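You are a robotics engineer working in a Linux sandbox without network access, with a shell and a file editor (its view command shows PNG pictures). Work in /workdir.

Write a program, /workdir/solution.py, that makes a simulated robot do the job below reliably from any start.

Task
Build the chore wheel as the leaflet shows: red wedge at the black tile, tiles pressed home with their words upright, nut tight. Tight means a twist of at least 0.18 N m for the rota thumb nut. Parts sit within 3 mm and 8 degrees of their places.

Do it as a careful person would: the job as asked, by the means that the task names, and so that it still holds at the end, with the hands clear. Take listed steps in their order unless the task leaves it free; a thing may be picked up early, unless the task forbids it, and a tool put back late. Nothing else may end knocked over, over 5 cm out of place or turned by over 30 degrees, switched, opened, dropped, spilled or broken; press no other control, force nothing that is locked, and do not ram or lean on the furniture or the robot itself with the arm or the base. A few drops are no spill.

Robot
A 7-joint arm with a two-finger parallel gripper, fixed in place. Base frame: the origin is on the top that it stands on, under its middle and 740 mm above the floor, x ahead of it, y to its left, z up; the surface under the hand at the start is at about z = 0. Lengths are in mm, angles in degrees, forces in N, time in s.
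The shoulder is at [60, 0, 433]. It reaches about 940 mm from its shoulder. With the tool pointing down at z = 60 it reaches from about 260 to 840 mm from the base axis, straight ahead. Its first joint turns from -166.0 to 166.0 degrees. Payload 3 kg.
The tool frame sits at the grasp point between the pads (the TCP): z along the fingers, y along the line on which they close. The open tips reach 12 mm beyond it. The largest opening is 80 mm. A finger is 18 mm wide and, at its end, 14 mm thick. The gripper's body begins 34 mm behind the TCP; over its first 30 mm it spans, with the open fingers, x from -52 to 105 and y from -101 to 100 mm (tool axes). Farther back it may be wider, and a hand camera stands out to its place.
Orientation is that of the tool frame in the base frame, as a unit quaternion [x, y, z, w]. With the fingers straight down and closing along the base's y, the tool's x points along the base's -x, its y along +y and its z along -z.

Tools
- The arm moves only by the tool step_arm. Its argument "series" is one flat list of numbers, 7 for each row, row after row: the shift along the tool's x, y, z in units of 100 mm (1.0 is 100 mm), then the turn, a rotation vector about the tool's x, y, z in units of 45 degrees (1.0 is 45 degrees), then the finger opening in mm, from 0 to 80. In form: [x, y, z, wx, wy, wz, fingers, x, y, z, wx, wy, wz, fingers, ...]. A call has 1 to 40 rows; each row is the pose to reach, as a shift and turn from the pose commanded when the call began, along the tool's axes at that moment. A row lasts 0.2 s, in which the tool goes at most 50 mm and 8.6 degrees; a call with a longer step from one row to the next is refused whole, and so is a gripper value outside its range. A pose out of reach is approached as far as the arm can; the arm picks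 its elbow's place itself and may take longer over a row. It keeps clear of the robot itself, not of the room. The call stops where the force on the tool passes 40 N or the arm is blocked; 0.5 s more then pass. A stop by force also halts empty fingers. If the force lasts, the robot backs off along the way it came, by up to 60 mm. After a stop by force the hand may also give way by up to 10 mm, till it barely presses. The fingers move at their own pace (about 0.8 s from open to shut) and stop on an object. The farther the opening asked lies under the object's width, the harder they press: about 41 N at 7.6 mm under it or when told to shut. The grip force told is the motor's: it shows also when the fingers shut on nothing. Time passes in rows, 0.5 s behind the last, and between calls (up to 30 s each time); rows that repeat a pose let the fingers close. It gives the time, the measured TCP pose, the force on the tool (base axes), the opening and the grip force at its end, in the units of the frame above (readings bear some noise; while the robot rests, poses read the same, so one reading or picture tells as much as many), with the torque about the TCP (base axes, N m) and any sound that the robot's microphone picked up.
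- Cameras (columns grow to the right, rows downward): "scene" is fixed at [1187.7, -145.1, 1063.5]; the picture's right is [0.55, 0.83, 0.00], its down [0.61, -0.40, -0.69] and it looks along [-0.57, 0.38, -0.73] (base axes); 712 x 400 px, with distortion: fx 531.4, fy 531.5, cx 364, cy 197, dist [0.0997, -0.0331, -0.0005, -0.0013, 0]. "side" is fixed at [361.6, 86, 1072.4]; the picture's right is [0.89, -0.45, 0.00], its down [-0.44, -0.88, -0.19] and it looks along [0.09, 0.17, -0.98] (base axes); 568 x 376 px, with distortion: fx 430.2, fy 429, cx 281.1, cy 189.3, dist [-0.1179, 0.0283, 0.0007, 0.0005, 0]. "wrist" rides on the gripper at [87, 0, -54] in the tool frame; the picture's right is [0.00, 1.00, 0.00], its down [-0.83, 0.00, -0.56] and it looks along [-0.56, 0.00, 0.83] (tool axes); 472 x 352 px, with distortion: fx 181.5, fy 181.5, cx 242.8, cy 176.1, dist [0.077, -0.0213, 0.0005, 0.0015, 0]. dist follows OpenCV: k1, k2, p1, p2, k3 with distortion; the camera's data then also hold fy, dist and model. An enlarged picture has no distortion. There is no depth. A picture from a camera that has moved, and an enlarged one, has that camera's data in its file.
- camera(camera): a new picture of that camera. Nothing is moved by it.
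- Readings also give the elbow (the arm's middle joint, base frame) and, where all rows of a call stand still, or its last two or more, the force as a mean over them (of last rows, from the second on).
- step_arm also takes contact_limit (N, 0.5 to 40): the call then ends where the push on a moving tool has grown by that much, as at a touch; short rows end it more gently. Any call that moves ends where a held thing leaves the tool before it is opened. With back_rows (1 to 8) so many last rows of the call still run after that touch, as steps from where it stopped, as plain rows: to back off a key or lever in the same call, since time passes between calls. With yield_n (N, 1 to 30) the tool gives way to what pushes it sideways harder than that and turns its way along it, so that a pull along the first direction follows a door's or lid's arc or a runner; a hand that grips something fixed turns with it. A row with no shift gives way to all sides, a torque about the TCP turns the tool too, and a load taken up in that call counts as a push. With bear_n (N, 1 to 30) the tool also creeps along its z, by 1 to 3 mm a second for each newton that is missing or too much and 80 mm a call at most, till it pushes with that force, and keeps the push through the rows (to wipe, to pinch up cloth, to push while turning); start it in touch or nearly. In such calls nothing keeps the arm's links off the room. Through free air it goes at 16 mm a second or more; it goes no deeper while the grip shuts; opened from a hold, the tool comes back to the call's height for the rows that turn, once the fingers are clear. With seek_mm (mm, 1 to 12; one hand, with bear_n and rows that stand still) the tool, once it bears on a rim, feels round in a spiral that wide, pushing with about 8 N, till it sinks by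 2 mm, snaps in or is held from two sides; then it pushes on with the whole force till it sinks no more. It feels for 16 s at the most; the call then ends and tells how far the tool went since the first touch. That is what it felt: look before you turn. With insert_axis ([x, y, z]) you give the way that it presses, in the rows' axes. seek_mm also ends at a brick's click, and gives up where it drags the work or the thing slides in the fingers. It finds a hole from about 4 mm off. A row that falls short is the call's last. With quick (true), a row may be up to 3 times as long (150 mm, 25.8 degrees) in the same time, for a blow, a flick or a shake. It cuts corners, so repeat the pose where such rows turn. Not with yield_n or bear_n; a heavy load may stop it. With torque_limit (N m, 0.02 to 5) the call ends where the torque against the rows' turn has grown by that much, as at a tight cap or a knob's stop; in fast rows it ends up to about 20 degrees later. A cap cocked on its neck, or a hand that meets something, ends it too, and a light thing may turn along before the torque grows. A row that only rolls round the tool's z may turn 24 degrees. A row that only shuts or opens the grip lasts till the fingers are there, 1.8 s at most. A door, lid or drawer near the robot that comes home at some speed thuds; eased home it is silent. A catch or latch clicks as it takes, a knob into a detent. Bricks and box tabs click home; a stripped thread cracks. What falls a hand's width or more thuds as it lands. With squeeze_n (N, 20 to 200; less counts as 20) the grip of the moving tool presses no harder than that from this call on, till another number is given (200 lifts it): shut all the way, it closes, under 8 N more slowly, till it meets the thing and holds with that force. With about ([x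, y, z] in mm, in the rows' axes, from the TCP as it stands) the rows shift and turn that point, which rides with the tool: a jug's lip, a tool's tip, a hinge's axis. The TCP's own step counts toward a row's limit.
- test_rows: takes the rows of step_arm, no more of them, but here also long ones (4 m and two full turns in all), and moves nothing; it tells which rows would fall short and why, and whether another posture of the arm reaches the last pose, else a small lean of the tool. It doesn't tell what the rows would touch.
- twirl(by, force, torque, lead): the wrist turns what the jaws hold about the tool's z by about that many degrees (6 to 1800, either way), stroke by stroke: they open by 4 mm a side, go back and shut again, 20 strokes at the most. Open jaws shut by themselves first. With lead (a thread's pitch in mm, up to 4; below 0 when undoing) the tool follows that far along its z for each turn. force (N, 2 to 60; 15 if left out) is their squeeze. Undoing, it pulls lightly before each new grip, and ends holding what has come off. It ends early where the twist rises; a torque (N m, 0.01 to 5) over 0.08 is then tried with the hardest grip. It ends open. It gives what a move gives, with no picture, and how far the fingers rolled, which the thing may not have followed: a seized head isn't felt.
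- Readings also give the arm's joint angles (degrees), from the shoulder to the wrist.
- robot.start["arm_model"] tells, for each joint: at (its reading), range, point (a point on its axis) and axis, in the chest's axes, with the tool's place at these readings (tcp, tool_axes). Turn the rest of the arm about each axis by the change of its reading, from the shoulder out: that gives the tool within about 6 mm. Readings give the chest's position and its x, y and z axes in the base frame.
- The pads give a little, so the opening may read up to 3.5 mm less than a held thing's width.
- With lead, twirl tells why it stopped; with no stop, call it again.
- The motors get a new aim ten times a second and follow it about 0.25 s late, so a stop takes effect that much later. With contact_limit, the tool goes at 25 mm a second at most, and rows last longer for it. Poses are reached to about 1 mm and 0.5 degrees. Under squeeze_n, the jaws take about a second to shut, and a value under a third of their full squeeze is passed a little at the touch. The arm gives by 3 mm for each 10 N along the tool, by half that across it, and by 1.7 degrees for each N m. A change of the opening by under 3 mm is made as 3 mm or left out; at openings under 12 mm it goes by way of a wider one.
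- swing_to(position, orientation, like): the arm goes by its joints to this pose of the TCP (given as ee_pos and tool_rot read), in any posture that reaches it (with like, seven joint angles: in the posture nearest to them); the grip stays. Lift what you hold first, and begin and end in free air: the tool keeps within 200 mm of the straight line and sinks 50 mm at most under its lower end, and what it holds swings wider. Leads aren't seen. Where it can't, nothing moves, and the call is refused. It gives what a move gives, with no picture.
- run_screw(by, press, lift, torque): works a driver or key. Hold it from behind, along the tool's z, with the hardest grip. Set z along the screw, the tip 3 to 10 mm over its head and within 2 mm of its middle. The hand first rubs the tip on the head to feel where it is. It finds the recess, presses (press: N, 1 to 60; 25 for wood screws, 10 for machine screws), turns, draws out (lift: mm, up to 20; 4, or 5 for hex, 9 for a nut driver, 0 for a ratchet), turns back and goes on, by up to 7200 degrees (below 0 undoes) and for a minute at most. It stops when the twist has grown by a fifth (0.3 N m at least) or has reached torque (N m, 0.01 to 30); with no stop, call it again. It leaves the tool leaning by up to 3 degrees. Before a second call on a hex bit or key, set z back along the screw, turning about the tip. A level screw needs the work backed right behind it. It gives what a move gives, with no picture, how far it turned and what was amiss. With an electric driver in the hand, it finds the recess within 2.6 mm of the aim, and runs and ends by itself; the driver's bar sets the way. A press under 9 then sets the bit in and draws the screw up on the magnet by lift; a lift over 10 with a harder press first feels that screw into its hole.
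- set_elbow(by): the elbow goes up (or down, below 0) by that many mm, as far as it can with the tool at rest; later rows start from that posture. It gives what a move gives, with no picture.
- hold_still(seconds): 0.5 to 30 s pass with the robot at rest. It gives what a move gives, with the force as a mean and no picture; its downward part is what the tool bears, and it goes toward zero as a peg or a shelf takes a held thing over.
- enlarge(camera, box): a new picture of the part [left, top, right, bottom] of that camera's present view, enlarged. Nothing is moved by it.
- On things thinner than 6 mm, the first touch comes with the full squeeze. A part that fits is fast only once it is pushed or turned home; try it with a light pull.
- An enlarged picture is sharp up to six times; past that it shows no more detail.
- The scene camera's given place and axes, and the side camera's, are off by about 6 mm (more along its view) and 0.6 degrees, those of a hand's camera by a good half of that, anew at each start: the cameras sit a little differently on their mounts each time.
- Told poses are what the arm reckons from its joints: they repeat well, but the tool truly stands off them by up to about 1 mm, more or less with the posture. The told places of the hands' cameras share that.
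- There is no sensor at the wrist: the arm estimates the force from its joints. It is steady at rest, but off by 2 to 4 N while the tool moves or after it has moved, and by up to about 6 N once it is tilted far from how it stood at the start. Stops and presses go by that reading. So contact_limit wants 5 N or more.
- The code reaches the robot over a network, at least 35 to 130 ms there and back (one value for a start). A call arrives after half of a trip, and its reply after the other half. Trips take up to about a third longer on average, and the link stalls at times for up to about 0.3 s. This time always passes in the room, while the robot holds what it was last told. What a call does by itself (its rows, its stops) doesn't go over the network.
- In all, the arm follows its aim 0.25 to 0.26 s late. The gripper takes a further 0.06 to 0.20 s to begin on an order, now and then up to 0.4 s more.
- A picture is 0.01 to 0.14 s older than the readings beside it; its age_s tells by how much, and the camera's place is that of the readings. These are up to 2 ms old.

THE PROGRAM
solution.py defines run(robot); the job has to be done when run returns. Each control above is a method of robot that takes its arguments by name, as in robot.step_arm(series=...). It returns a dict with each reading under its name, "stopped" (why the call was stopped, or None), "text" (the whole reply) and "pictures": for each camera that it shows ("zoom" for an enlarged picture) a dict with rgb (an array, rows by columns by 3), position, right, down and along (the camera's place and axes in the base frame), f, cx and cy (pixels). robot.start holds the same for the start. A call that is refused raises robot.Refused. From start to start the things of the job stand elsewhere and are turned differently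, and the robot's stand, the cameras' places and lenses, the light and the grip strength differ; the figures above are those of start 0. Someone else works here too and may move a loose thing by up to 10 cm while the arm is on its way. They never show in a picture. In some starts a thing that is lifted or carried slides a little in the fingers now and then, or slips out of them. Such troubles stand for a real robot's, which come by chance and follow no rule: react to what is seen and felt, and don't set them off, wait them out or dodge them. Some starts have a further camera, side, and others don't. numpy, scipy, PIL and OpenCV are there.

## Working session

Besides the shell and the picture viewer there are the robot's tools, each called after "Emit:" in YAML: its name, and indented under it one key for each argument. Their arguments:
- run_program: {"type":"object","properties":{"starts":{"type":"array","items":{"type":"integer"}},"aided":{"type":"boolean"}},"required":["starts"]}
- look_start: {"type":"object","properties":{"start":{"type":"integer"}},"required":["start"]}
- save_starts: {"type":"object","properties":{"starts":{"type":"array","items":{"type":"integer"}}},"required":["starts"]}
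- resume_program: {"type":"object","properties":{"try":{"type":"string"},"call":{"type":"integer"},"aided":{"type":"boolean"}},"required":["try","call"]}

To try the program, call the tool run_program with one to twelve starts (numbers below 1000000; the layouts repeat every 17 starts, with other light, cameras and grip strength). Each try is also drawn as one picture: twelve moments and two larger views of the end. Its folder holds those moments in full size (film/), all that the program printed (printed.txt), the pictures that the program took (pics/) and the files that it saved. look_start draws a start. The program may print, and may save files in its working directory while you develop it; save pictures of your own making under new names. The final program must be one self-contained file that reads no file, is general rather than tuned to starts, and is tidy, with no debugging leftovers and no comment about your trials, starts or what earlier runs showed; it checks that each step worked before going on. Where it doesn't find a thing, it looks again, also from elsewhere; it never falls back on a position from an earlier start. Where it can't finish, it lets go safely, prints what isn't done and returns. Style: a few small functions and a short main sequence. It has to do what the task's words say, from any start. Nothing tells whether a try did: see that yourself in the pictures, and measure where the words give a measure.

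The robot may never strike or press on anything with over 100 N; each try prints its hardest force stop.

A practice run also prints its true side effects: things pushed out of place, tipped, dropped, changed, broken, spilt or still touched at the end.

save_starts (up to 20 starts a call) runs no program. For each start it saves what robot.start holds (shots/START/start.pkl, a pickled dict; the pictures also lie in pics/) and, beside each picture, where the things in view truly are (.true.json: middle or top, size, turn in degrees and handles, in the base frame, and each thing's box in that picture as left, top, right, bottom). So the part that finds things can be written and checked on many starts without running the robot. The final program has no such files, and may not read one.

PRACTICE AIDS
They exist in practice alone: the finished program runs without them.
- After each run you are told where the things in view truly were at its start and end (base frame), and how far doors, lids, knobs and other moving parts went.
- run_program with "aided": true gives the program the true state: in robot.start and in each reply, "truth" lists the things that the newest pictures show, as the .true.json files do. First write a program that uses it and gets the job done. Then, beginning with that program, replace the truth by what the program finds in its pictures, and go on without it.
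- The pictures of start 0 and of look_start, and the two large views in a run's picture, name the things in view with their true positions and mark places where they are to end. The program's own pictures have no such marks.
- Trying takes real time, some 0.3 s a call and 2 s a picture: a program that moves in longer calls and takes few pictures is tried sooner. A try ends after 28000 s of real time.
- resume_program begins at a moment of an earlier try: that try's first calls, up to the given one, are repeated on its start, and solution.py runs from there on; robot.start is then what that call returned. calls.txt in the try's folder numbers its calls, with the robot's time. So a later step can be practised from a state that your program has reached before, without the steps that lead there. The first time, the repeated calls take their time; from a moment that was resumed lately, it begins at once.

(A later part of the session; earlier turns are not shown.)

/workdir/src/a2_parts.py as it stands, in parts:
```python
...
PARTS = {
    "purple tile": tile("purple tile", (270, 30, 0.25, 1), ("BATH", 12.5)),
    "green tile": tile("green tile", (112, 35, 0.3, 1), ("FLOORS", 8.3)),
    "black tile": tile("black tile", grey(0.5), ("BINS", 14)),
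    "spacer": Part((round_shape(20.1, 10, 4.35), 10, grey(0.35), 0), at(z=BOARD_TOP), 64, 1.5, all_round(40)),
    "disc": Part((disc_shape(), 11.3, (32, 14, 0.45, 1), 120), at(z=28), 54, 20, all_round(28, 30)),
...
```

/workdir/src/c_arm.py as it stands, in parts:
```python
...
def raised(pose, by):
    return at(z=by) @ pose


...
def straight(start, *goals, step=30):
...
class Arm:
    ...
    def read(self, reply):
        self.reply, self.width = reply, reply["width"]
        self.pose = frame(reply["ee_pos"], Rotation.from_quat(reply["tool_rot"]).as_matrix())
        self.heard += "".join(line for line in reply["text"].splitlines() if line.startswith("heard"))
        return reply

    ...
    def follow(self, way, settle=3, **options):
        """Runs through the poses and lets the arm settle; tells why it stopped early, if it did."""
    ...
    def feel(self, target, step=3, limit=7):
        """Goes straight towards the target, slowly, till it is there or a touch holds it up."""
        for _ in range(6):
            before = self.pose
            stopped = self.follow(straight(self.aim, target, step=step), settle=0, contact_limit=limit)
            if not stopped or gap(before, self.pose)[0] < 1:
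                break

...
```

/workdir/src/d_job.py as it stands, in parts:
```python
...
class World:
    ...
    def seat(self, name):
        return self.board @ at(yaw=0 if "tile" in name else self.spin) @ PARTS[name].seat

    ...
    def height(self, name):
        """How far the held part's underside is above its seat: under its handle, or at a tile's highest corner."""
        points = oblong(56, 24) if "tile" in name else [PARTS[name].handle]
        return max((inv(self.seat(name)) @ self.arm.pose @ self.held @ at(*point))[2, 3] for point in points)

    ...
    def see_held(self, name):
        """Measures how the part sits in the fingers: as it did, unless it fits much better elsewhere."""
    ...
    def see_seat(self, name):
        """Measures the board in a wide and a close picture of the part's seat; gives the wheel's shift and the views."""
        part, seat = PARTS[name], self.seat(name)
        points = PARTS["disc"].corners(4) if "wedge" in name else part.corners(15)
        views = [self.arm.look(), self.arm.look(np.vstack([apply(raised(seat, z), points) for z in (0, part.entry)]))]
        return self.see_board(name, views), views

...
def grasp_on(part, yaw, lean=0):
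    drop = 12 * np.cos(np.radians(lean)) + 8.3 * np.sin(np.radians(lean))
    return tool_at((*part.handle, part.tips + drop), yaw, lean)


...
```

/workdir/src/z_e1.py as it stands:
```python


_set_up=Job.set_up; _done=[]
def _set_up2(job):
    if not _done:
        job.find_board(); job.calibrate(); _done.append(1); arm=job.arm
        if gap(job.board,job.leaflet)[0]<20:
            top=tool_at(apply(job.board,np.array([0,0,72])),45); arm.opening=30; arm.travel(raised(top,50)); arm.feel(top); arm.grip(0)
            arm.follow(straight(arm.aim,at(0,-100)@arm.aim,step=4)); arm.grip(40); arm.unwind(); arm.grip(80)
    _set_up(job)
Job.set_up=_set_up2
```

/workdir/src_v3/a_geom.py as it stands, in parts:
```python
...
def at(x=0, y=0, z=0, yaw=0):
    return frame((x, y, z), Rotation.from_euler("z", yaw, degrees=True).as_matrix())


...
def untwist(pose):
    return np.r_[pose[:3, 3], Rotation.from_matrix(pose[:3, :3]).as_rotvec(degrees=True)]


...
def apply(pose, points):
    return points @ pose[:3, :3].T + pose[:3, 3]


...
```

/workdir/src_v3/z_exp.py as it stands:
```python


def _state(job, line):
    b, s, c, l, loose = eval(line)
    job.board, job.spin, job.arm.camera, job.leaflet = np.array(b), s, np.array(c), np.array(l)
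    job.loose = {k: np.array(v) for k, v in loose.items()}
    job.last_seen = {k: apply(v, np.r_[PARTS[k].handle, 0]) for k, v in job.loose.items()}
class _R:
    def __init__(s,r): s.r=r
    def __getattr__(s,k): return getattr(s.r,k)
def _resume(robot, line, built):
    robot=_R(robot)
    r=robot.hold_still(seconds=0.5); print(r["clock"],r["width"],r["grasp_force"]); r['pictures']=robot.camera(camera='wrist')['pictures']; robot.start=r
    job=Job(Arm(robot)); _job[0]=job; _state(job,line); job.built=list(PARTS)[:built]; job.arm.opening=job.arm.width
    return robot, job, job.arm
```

View /workdir/runs/041_start74/film.png

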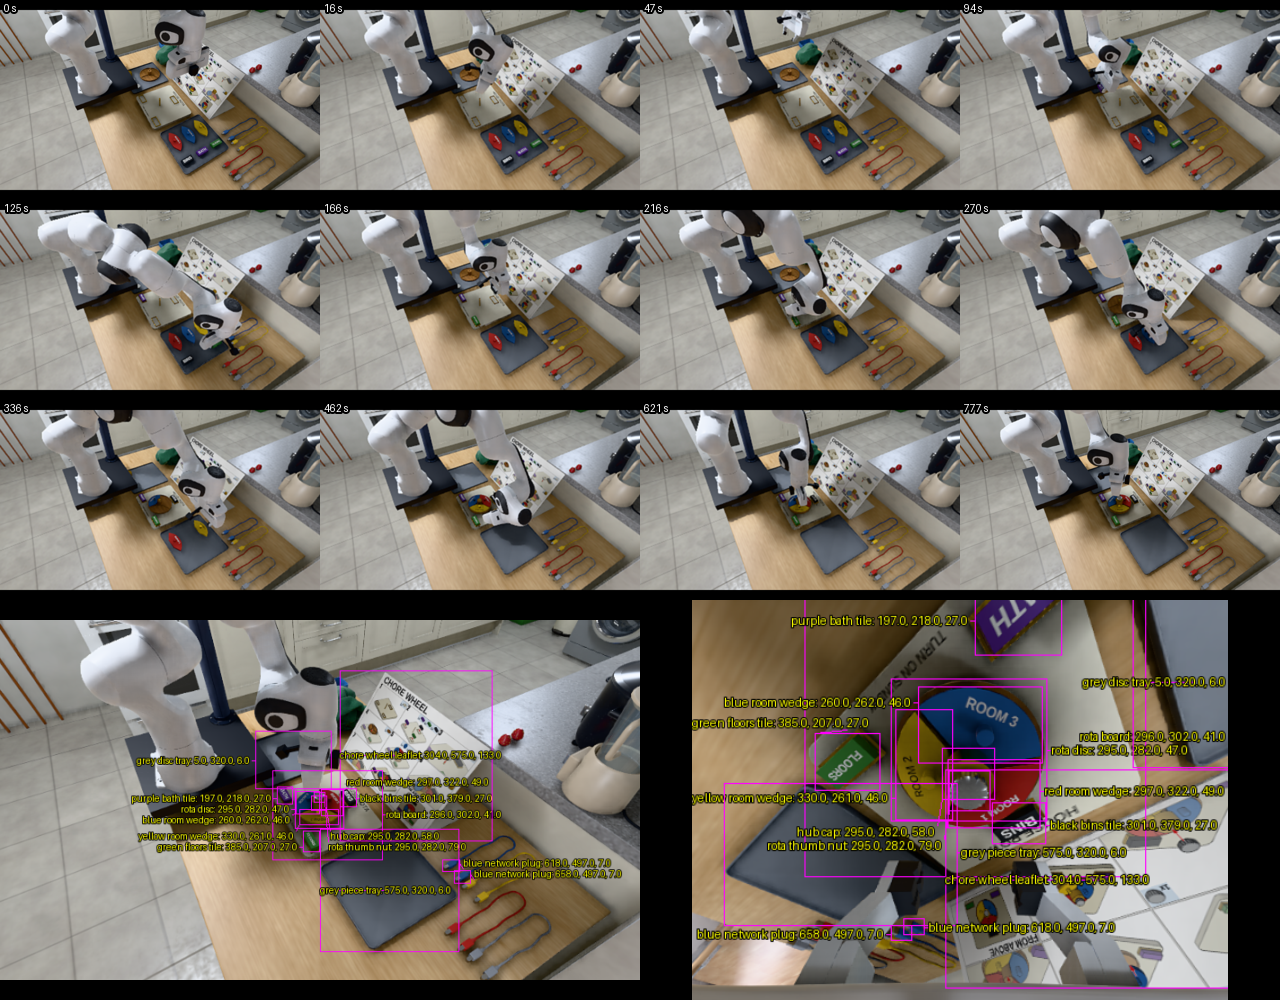

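```bash
cd /workdir && python3 - <<'EOF'
L=open('runs/041_start70/state.txt').read().split('\n')[7][6:]
open('src/z_e1.py','w').write('''
import builtins
LINE=%r
P=builtins.print
def rel(job): return untwist(inv(job.seat('cap'))@job.arm.pose@job.held)
def show(job,tag):
    r=job.arm.reply; P(tag,rel(job)[:5],'aim',(inv(job.seat('cap'))@job.arm.aim@job.held)[:3,3],r['force'],r['stopped'] and 'stop')
def wedges(job):
    v=job.arm.robot.camera(camera='scene'); P([(t['name'][:6],t['centre'][2],t.get('tilt')) for t in v['truth'] if 'wedge' in t['name'] or 'cap' in t['name'] or 'rota disc' in t['name']])
def start(robot):
    robot,job,arm=_resume(robot,LINE,8); arm.opening=0
    for n in job.built: job.last_seen[n]=apply(job.seat(n),np.r_[PARTS[n].handle,0])
    job.held=inv(grasp_on(PARTS['cap'],135)); job.see_held('cap'); job.see_seat('cap'); job.see_held('cap'); show(job,'hover')
    return robot,job,arm
def run(robot):
    robot,job,arm=start(robot)
    top=arm.aim
    arm.feel(raised(arm.pose,6-job.height('cap')),1.4,8); show(job,'down'); job.see_held('cap'); mid=arm.aim
    for dx,dy in ((0,0),(1,0),(-1,0),(0,1),(0,-1),(2,0),(-2,0),(0,2),(0,-2),(0,0)):
        arm.follow([at(dx,dy)@mid]); show(job,f'-- {dx} {dy}')
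        h=job.height('cap')
        for z in (2,0,-1):
            arm.follow(straight(arm.aim,raised(at(dx,dy)@mid,z-h),step=1)); show(job,f'   {z}')
        arm.follow(straight(arm.aim,at(dx,dy)@mid,step=1)); wedges(job)
'''%L)
EOF
sh build.sh src/z_log.py src/z_exp.py src/z_e1.py && python3 -c "import solution"
```

```text
(no output)
```

Emit:
resume_program:
  try: "041_start70"
  call: 285
  aided: true

```text
start 70: the program ran to its end; ended at 531 s after 68 calls; force stops 0; side effects: rota hub cap is still touched; picture: runs/042_start70/film.png
truly, at the start (base frame, mm): rota board middle [383.0, 291.0, 41.0], turned -4.0 degrees; nylon spacer middle [174.0, 244.0, 9.0], turned -177.0 degrees; rota disc middle [100.0, 368.0, 23.0], turned 3.0 degrees; hub cap middle [38.0, 238.0, 17.0], turned -177.0 degrees; red room wedge middle [632.0, 234.0, 17.0], turned 1.0 degrees; yellow room wedge middle [629.0, 395.0, 17.0], turned 1.0 degrees; blue room wedge middle [631.0, 314.0, 17.0], turned 1.0 degrees; rota thumb nut middle [106.0, 241.0, 12.0], turned -177.0 degrees; black bins tile middle [742.0, 230.0, 13.0], turned 91.0 degrees; green floors tile middle [739.0, 402.0, 13.0], turned 91.0 degrees; purple bath tile middle [741.0, 316.0, 13.0], turned 91.0 degrees; grey disc tray middle [102.0, 323.0, 6.0], turned 3.0 degrees; chore wheel leaflet middle [446.0, 587.0, 133.0], turned 2.0 degrees
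truly, at the end (base frame, mm): rota board middle [382.0, 289.0, 41.0], turned -4.0 degrees; nylon spacer middle [381.0, 269.0, 23.0], turned 104.0 degrees; rota disc middle [381.0, 269.0, 47.0], turned -3.0 degrees; hub cap middle [381.0, 269.0, 63.0], turned 133.0 degrees; red room wedge middle [383.0, 309.0, 46.0], turned -3.0 degrees; yellow room wedge middle [415.0, 248.0, 46.0], turned -123.0 degrees; blue room wedge middle [346.0, 251.0, 46.0], turned 117.0 degrees; rota thumb nut middle [106.0, 241.0, 12.0], turned -177.0 degrees; black bins tile middle [387.0, 366.0, 27.0], turned -4.0 degrees; green floors tile middle [470.0, 193.0, 27.0], turned -4.0 degrees; purple bath tile middle [283.0, 205.0, 27.0], turned -4.0 degrees; grey disc tray middle [102.0, 323.0, 6.0], turned 3.0 degrees; grey piece tray middle [671.0, 315.0, 6.0], turned 1.0 degrees; chore wheel leaflet middle [446.0, 587.0, 133.0], turned 2.0 degrees; blue network plug middle [718.0, 496.0, 7.0], turned -157.0 degrees; blue network plug middle [758.0, 496.0, 7.0], turned 29.0 degrees
 2.28] [2.7, 2.6, 4.4] None
   0 [ 0.18 -0.9   2.51  0.5  -0.05] aim [-0.   -1.85  0.28] [3.7, 3.4, 4.4] None
   -1 [ 0.14 -0.76  1.61  0.54  0.06] aim [-0.   -1.85 -0.72] [3.0, 3.3, 4.8] None
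[('rota d', 47.0, 0), ('hub ca', 63.0, 1), ('red ro', 46.0, 0), ('yellow', 46.0, 0), ('blue r', 46.0, 0)]
-- 2 0 [ 0.59 -0.55  5.41  0.28  0.04] aim [ 1.94 -0.74  5.99] [-0.6, 1.9, -3.2] None
   2 [ 0.58 -0.35  5.11  0.28  0.04] aim [ 1.94 -0.74  2.58] [-3.1, 0.4, 4.3] None
   0 [ 0.46 -0.08  2.71  0.43  0.1 ] aim [ 1.94 -0.74  0.58] [-1.7, 1.3, 5.1] None
   -1 [0.56 0.03 1.71 0.43 0.1 ] aim [ 1.94 -0.74 -0.42] [-2.1, 1.7, 5.5] None
[('rota d', 47.0, 0), ('hub ca', 63.0, 1), ('red ro', 46.0, 0), ('yellow', 46.0, 0), ('blue r', 46.0, 0)]
-- -2 0 [-0.64 -0.54  6.01  0.5  -0.05] aim [-2.06 -0.96  5.99] [7.0, 1.7, -3.6] None
   2 [-0.73 -0.65  4.51  0.5  -0.05] aim [-2.06 -0.96  1.98] [5.6, 0.9, 4.8] None
   0 [-0.85 -0.35  2.81  0.5  -0.05] aim [-2.06 -0.95 -0.02] [4.8, 0.8, 5.2] None
   -1 [-0.86 -0.05  1.81  0.5  -0.05] aim [-2.06 -0.95 -1.02] [4.5, 0.7, 4.7] None
[('rota d', 47.0, 0), ('hub ca', 63.0, 1), ('red ro', 46.0, 0), ('yellow', 46.0, 0), ('blue r', 46.0, 0)]
-- 0 2 [-0.86  0.29  5.21  0.13 -0.03] aim [-0.17  1.15  5.99] [-0.7, -2.5, -1.0] None
   2 [-0.57  0.39  4.81  0.28  0.04] aim [-0.17  1.15  2.78] [-0.6, -1.8, 5.0] None
   0 [-0.46  0.19  3.41  0.28  0.04] aim [-0.17  1.15  0.78] [-0.4, -2.5, 5.7] None
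   -1 [-0.36  0.2   2.41  0.28  0.04] aim [-0.17  1.15 -0.22] [-0.1, -1.9, 5.6] None
[('rota d', 47.0, 0), ('hub ca', 63.0, 1), ('red ro', 46.0, 0), ('yellow', 46.0, 0), ('blue r', 46.0, 0)]
-- 0 -2 [ 0.18 -0.9   6.21  0.5  -0.05] aim [ 0.05 -2.85  5.99] [1.2, 5.6, -3.8] None
   2 [ 0.43 -1.05  5.11  0.61 -0.09] aim [ 0.05 -2.85  1.78] [-0.5, 5.8, 4.9] None
   0 [ 0.42 -0.75  3.51  0.61 -0.09] aim [ 0.05 -2.84 -0.22] [0.1, 5.7, 4.9] None
   -1 [ 0.32 -0.85  2.01  0.61 -0.09] aim [ 0.05 -2.84 -1.22] [-0.4, 5.4, 4.5] None
[('rota d', 47.0, 0), ('hub ca', 63.0, 1), ('red ro', 46.0, 0), ('yellow', 46.0, 0), ('blue r', 46.0, 0)]
-- 0 0 [-0.06 -0.75  5.71  0.39 -0.01] aim [-0.06 -0.85  5.99] [1.5, 0.8, -3.1] None
   2 [ 0.32 -0.53  4.71  0.39 -0.01] aim [-0.06 -0.85  2.28] [0.7, 0.6, 3.6] None
   0 [ 0.52 -0.52  2.81  0.39 -0.01] aim [-0.06 -0.85  0.28] [1.2, 1.3, 4.2] None
   -1 [ 0.33 -0.63  1.71  0.39 -0.01] aim [-0.06 -0.85 -0.72] [0.9, 0.1, 4.7] None
[('rota d', 47.0, 0), ('hub ca', 63.0, 1), ('red ro', 46.0, 0), ('yellow', 46.0, 0), ('blue r', 46.0, 0)]
```

```bash
cd /workdir && cat runs/042_start70/printed.txt | head -80 && cat src/z_e1.py && cat src/z_exp.py
```

```text
432.4 41.5 31.0
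hover [-0.1  -0.96 24.92  0.27  0.01] aim [-0.1  -0.96 24.92] [1.7, 2.9, -0.2] None
down [ 0.31 -0.39  8.32  0.38 -0.03] aim [-0.1  -0.95  6.  ] [1.5, 2.5, 4.3] None
-- 0 0 [ 0.31 -0.25  8.31  0.54  0.06] aim [-0.06 -0.85  5.99] [1.5, 2.5, 4.1] None
   2 [ 0.32 -0.53  2.01  0.39 -0.01] aim [-0.06 -0.85 -0.32] [1.6, 1.4, 4.8] None
   0 [ 0.32 -0.45  2.01  0.54  0.06] aim [-0.06 -0.85 -2.32] [0.8, 1.8, 10.9] None
   -1 [ 0.32 -0.45  1.81  0.54  0.06] aim [-0.06 -0.85 -3.32] [-0.1, 1.2, 13.3] None
[('rota d', 47.0, 0), ('hub ca', 63.0, 1), ('red ro', 46.0, 0), ('yellow', 46.0, 0), ('blue r', 46.0, 0)]
-- 1 0 [ 0.77 -0.16  5.61  0.43  0.1 ] aim [ 0.94 -0.8   5.99] [-1.3, 3.3, -2.3] None
   2 [ 0.69  0.19  4.61  0.39 -0.01] aim [ 0.94 -0.79  2.38] [-3.2, 3.8, 4.3] None
   0 [0.79 0.18 2.61 0.54 0.06] aim [ 0.94 -0.79  0.38] [-3.2, 4.6, 5.0] None
   -1 [0.79 0.18 2.61 0.54 0.06] aim [ 0.94 -0.79 -0.62] [-3.2, 4.7, 5.0] None
[('rota d', 47.0, 0), ('hub ca', 63.0, 1), ('red ro', 46.0, 0), ('yellow', 46.0, 0), ('blue r', 46.0, 0)]
-- -1 0 [-0.36 -0.77  5.81  0.39 -0.01] aim [-1.06 -0.9   5.99] [3.7, 3.3, -2.9] None
   2 [-0.29 -0.26  4.11  0.39 -0.01] aim [-1.06 -0.9   2.18] [0.8, 2.5, 3.9] None
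   0 [-0.48 -0.47  2.61  0.39 -0.01] aim [-1.06 -0.9   0.18] [1.7, 2.9, 4.6] None
   -1 [-0.1  -0.15  1.01  0.39 -0.01] aim [-1.06 -0.9  -0.82] [1.0, 2.3, 4.6] None
[('rota d', 47.0, 0), ('hub ca', 63.0, 1), ('red ro', 46.0, 0), ('yellow', 46.0, 0), ('blue r', 46.0, 0)]
-- 0 1 [-0.21  0.14  5.21  0.39 -0.01] aim [-0.11  0.15  5.99] [2.1, -0.9, -2.5] None
   2 [-0.02  0.25  4.81  0.39 -0.01] aim [-0.11  0.15  2.78] [0.7, -1.2, 4.1] None
   0 [ 0.07  0.46  3.21  0.39 -0.01] aim [-0.11  0.15  0.78] [0.4, -1.6, 4.5] None
   -1 [ 0.27  0.57  1.81  0.39 -0.01] aim [-0.11  0.15 -0.22] [0.0, -1.4, 4.5] None
[('rota d', 47.0, 0), ('hub ca', 63.0, 1), ('red ro', 46.0, 0), ('yellow', 46.0, 0), ('blue r', 46.0, 0)]
-- 0 -1 [ 0.14 -0.84  5.71  0.39 -0.01] aim [-0.01 -1.85  5.99] [2.7, 3.6, -1.7] None
   2 [-0.04 -1.15  4.11  0.39 -0.01] aim [-0.01 -1.85  2.28] [2.7, 2.6, 4.4] None
   0 [ 0.18 -0.9   2.51  0.5  -0.05] aim [-0.   -1.85  0.28] [3.7, 3.4, 4.4] None
   -1 [ 0.14 -0.76  1.61  0.54  0.06] aim [-0.   -1.85 -0.72] [3.0, 3.3, 4.8] None
[('rota d', 47.0, 0), ('hub ca', 63.0, 1), ('red ro', 46.0, 0), ('yellow', 46.0, 0), ('blue r', 46.0, 0)]
-- 2 0 [ 0.59 -0.55  5.41  0.28  0.04] aim [ 1.94 -0.74  5.99] [-0.6, 1.9, -3.2] None
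   2 [ 0.58 -0.35  5.11  0.28  0.04] aim [ 1.94 -0.74  2.58] [-3.1, 0.4, 4.3] None
   0 [ 0.46 -0.08  2.71  0.43  0.1 ] aim [ 1.94 -0.74  0.58] [-1.7, 1.3, 5.1] None
   -1 [0.56 0.03 1.71 0.43 0.1 ] aim [ 1.94 -0.74 -0.42] [-2.1, 1.7, 5.5] None
[('rota d', 47.0, 0), ('hub ca', 63.0, 1), ('red ro', 46.0, 0), ('yellow', 46.0, 0), ('blue r', 46.0, 0)]
-- -2 0 [-0.64 -0.54  6.01  0.5  -0.05] aim [-2.06 -0.96  5.99] [7.0, 1.7, -3.6] None
   2 [-0.73 -0.65  4.51  0.5  -0.05] aim [-2.06 -0.96  1.98] [5.6, 0.9, 4.8] None
   0 [-0.85 -0.35  2.81  0.5  -0.05] aim [-2.06 -0.95 -0.02] [4.8, 0.8, 5.2] None
   -1 [-0.86 -0.05  1.81  0.5  -0.05] aim [-2.06 -0.95 -1.02] [4.5, 0.7, 4.7] None
[('rota d', 47.0, 0), ('hub ca', 63.0, 1), ('red ro', 46.0, 0), ('yellow', 46.0, 0), ('blue r', 46.0, 0)]
-- 0 2 [-0.86  0.29  5.21  0.13 -0.03] aim [-0.17  1.15  5.99] [-0.7, -2.5, -1.0] None
   2 [-0.57  0.39  4.81  0.28  0.04] aim [-0.17  1.15  2.78] [-0.6, -1.8, 5.0] None
   0 [-0.46  0.19  3.41  0.28  0.04] aim [-0.17  1.15  0.78] [-0.4, -2.5, 5.7] None
   -1 [-0.36  0.2   2.41  0.28  0.04] aim [-0.17  1.15 -0.22] [-0.1, -1.9, 5.6] None
[('rota d', 47.0, 0), ('hub ca', 63.0, 1), ('red ro', 46.0, 0), ('yellow', 46.0, 0), ('blue r', 46.0, 0)]
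-- 0 -2 [ 0.18 -0.9   6.21  0.5  -0.05] aim [ 0.05 -2.85  5.99] [1.2, 5.6, -3.8] None
   2 [ 0.43 -1.05  5.11  0.61 -0.09] aim [ 0.05 -2.85  1.78] [-0.5, 5.8, 4.9] None
   0 [ 0.42 -0.75  3.51  0.61 -0.09] aim [ 0.05 -2.84 -0.22] [0.1, 5.7, 4.9] None
   -1 [ 0.32 -0.85  2.01  0.61 -0.09] aim [ 0.05 -2.84 -1.22] [-0.4, 5.4, 4.5] None
[('rota d', 47.0, 0), ('hub ca', 63.0, 1), ('red ro', 46.0, 0), ('yellow', 46.0, 0), ('blue r', 46.0, 0)]
-- 0 0 [-0.06 -0.75  5.71  0.39 -0.01] aim [-0.06 -0.85  5.99] [1.5, 0.8, -3.1] None
   2 [ 0.32 -0.53  4.71  0.39 -0.01] aim [-0.06 -0.85  2.28] [0.7, 0.6, 3.6] None
   0 [ 0.52 -0.52  2.81  0.39 -0.01] aim [-0.06 -0.85  0.28] [1.2, 1.3, 4.2] None
   -1 [ 0.33 -0.63  1.71  0.39 -0.01] aim [-0.06 -0.85 -0.72] [0.9, 0.1, 4.7] None
[('rota d', 47.0, 0), ('hub ca', 63.0, 1), ('red ro', 46.0, 0), ('yellow', 46.0, 0), ('blue r', 46.0, 0)]

import builtins
LINE="([[0.9982622158238207, 0.05892825296230612, -9.726934709519619e-05, 381.21451640021115], [-0.05892833272181101, 0.9982610661275373, -0.0015150764140173573, 271.03270891297944], [7.81939595034181e-06, 0.0015181754586486337, 0.9999988475404027, 0.20088634515298198], [0.0, 0.0, 0.0, 1.0]], 0.4241437524774932, [[0.002084106630808734, -0.8252544600496431, -0.5646580404702685, 83.56544998016493], [1.0000016286216893, 0.001543522553497235, 0.001456122280459198, 0.11015635116562439], [-0.00034164037104209645, -0.5646636297433175, 0.8252548506533957, -48.98802633454908], [0.0, 0.0, 0.0, 1.0]], [[0.9979744402732407, 0.06361616588031811, 0.0, 381.0823352665825], [-0.06361616588031811, 0.9979744402732407, 0.0, 270.2544639953474], [0.0, 0.0, 1.0, 0.0], [0.0, 0.0, 0.0, 1.0]], {'cap': [[0.9999574160136122, 0.00922670895607561, 0.0001843941963808178, 38.080524654393635], [-0.009226799519829592, 0.9999573089280835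, 0.0004964795325489628, 237.8909528334824], [-0.00017980545224544135, -0.0004981597587539327, 0.9999998597534173, 3.5311777826664303], [0.0, 0.0, 0.0, 1.0]], 'nut': [[0.999986004144282, 0.005289724828684428, 0.00010162080970924596, 106.08897832365338], [-0.005289729641257978, 0.9999860081708137, 4.7147891873193924e-05, 240.72239242194445], [-0.00010136998847397297, -4.7684778607389486e-05, 0.9999999937251437, 2.907143961229657], [0.0, 0.0, 0.0, 1.0]]})"
P=builtins.print
def rel(job): return untwist(inv(job.seat('cap'))@job.arm.pose@job.held)
def show(job,tag):
    r=job.arm.reply; P(tag,rel(job)[:5],'aim',(inv(job.seat('cap'))@job.arm.aim@job.held)[:3,3],r['force'],r['stopped'] and 'stop')
def wedges(job):
    v=job.arm.robot.camera(camera='scene'); P([(t['name'][:6],t['centre'][2],t.get('tilt')) for t in v['truth'] if 'wedge' in t['name'] or 'cap' in t['name'] or 'rota disc' in t['name']])
def start(robot):
    robot,job,arm=_resume(robot,LINE,8); arm.opening=0
    for n in job.built: job.last_seen[n]=apply(job.seat(n),np.r_[PARTS[n].handle,0])
    job.held=inv(grasp_on(PARTS['cap'],135)); job.see_held('cap'); job.see_seat('cap'); job.see_held('cap'); show(job,'hover')
    return robot,job,arm
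def run(robot):
    robot,job,arm=start(robot)
    top=arm.aim
    arm.feel(raised(arm.pose,6-job.height('cap')),1.4,8); show(job,'down'); job.see_held('cap'); mid=arm.aim
    for dx,dy in ((0,0),(1,0),(-1,0),(0,1),(0,-1),(2,0),(-2,0),(0,2),(0,-2),(0,0)):
        arm.follow([at(dx,dy)@mid]); show(job,f'-- {dx} {dy}')
        h=job.height('cap')
        for z in (2,0,-1):
            arm.follow(straight(arm.aim,raised(at(dx,dy)@mid,z-h),step=1)); show(job,f'   {z}')
        arm.follow(straight(arm.aim,at(dx,dy)@mid,step=1)); wedges(job)


def _state(job, line):
    b, s, c, l, loose = eval(line)
    job.board, job.spin, job.arm.camera, job.leaflet = np.array(b), s, np.array(c), np.array(l)
    job.loose = {k: np.array(v) for k, v in loose.items()}
    job.last_seen = {k: apply(v, np.r_[PARTS[k].handle, 0]) for k, v in job.loose.items()}
class _R:
    def __init__(s,r): s.r=r
    def __getattr__(s,k): return getattr(s.r,k)
def _resume(robot, line, built):
    robot=_R(robot)
    r=robot.hold_still(seconds=0.5); print(r["clock"],r["width"],r["grasp_force"]); r['pictures']=robot.camera(camera='wrist')['pictures']; robot.start=r
    job=Job(Arm(robot)); _job[0]=job; _state(job,line); job.built=list(PARTS)[:built]; job.arm.opening=job.arm.width
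    return robot, job, job.arm
```

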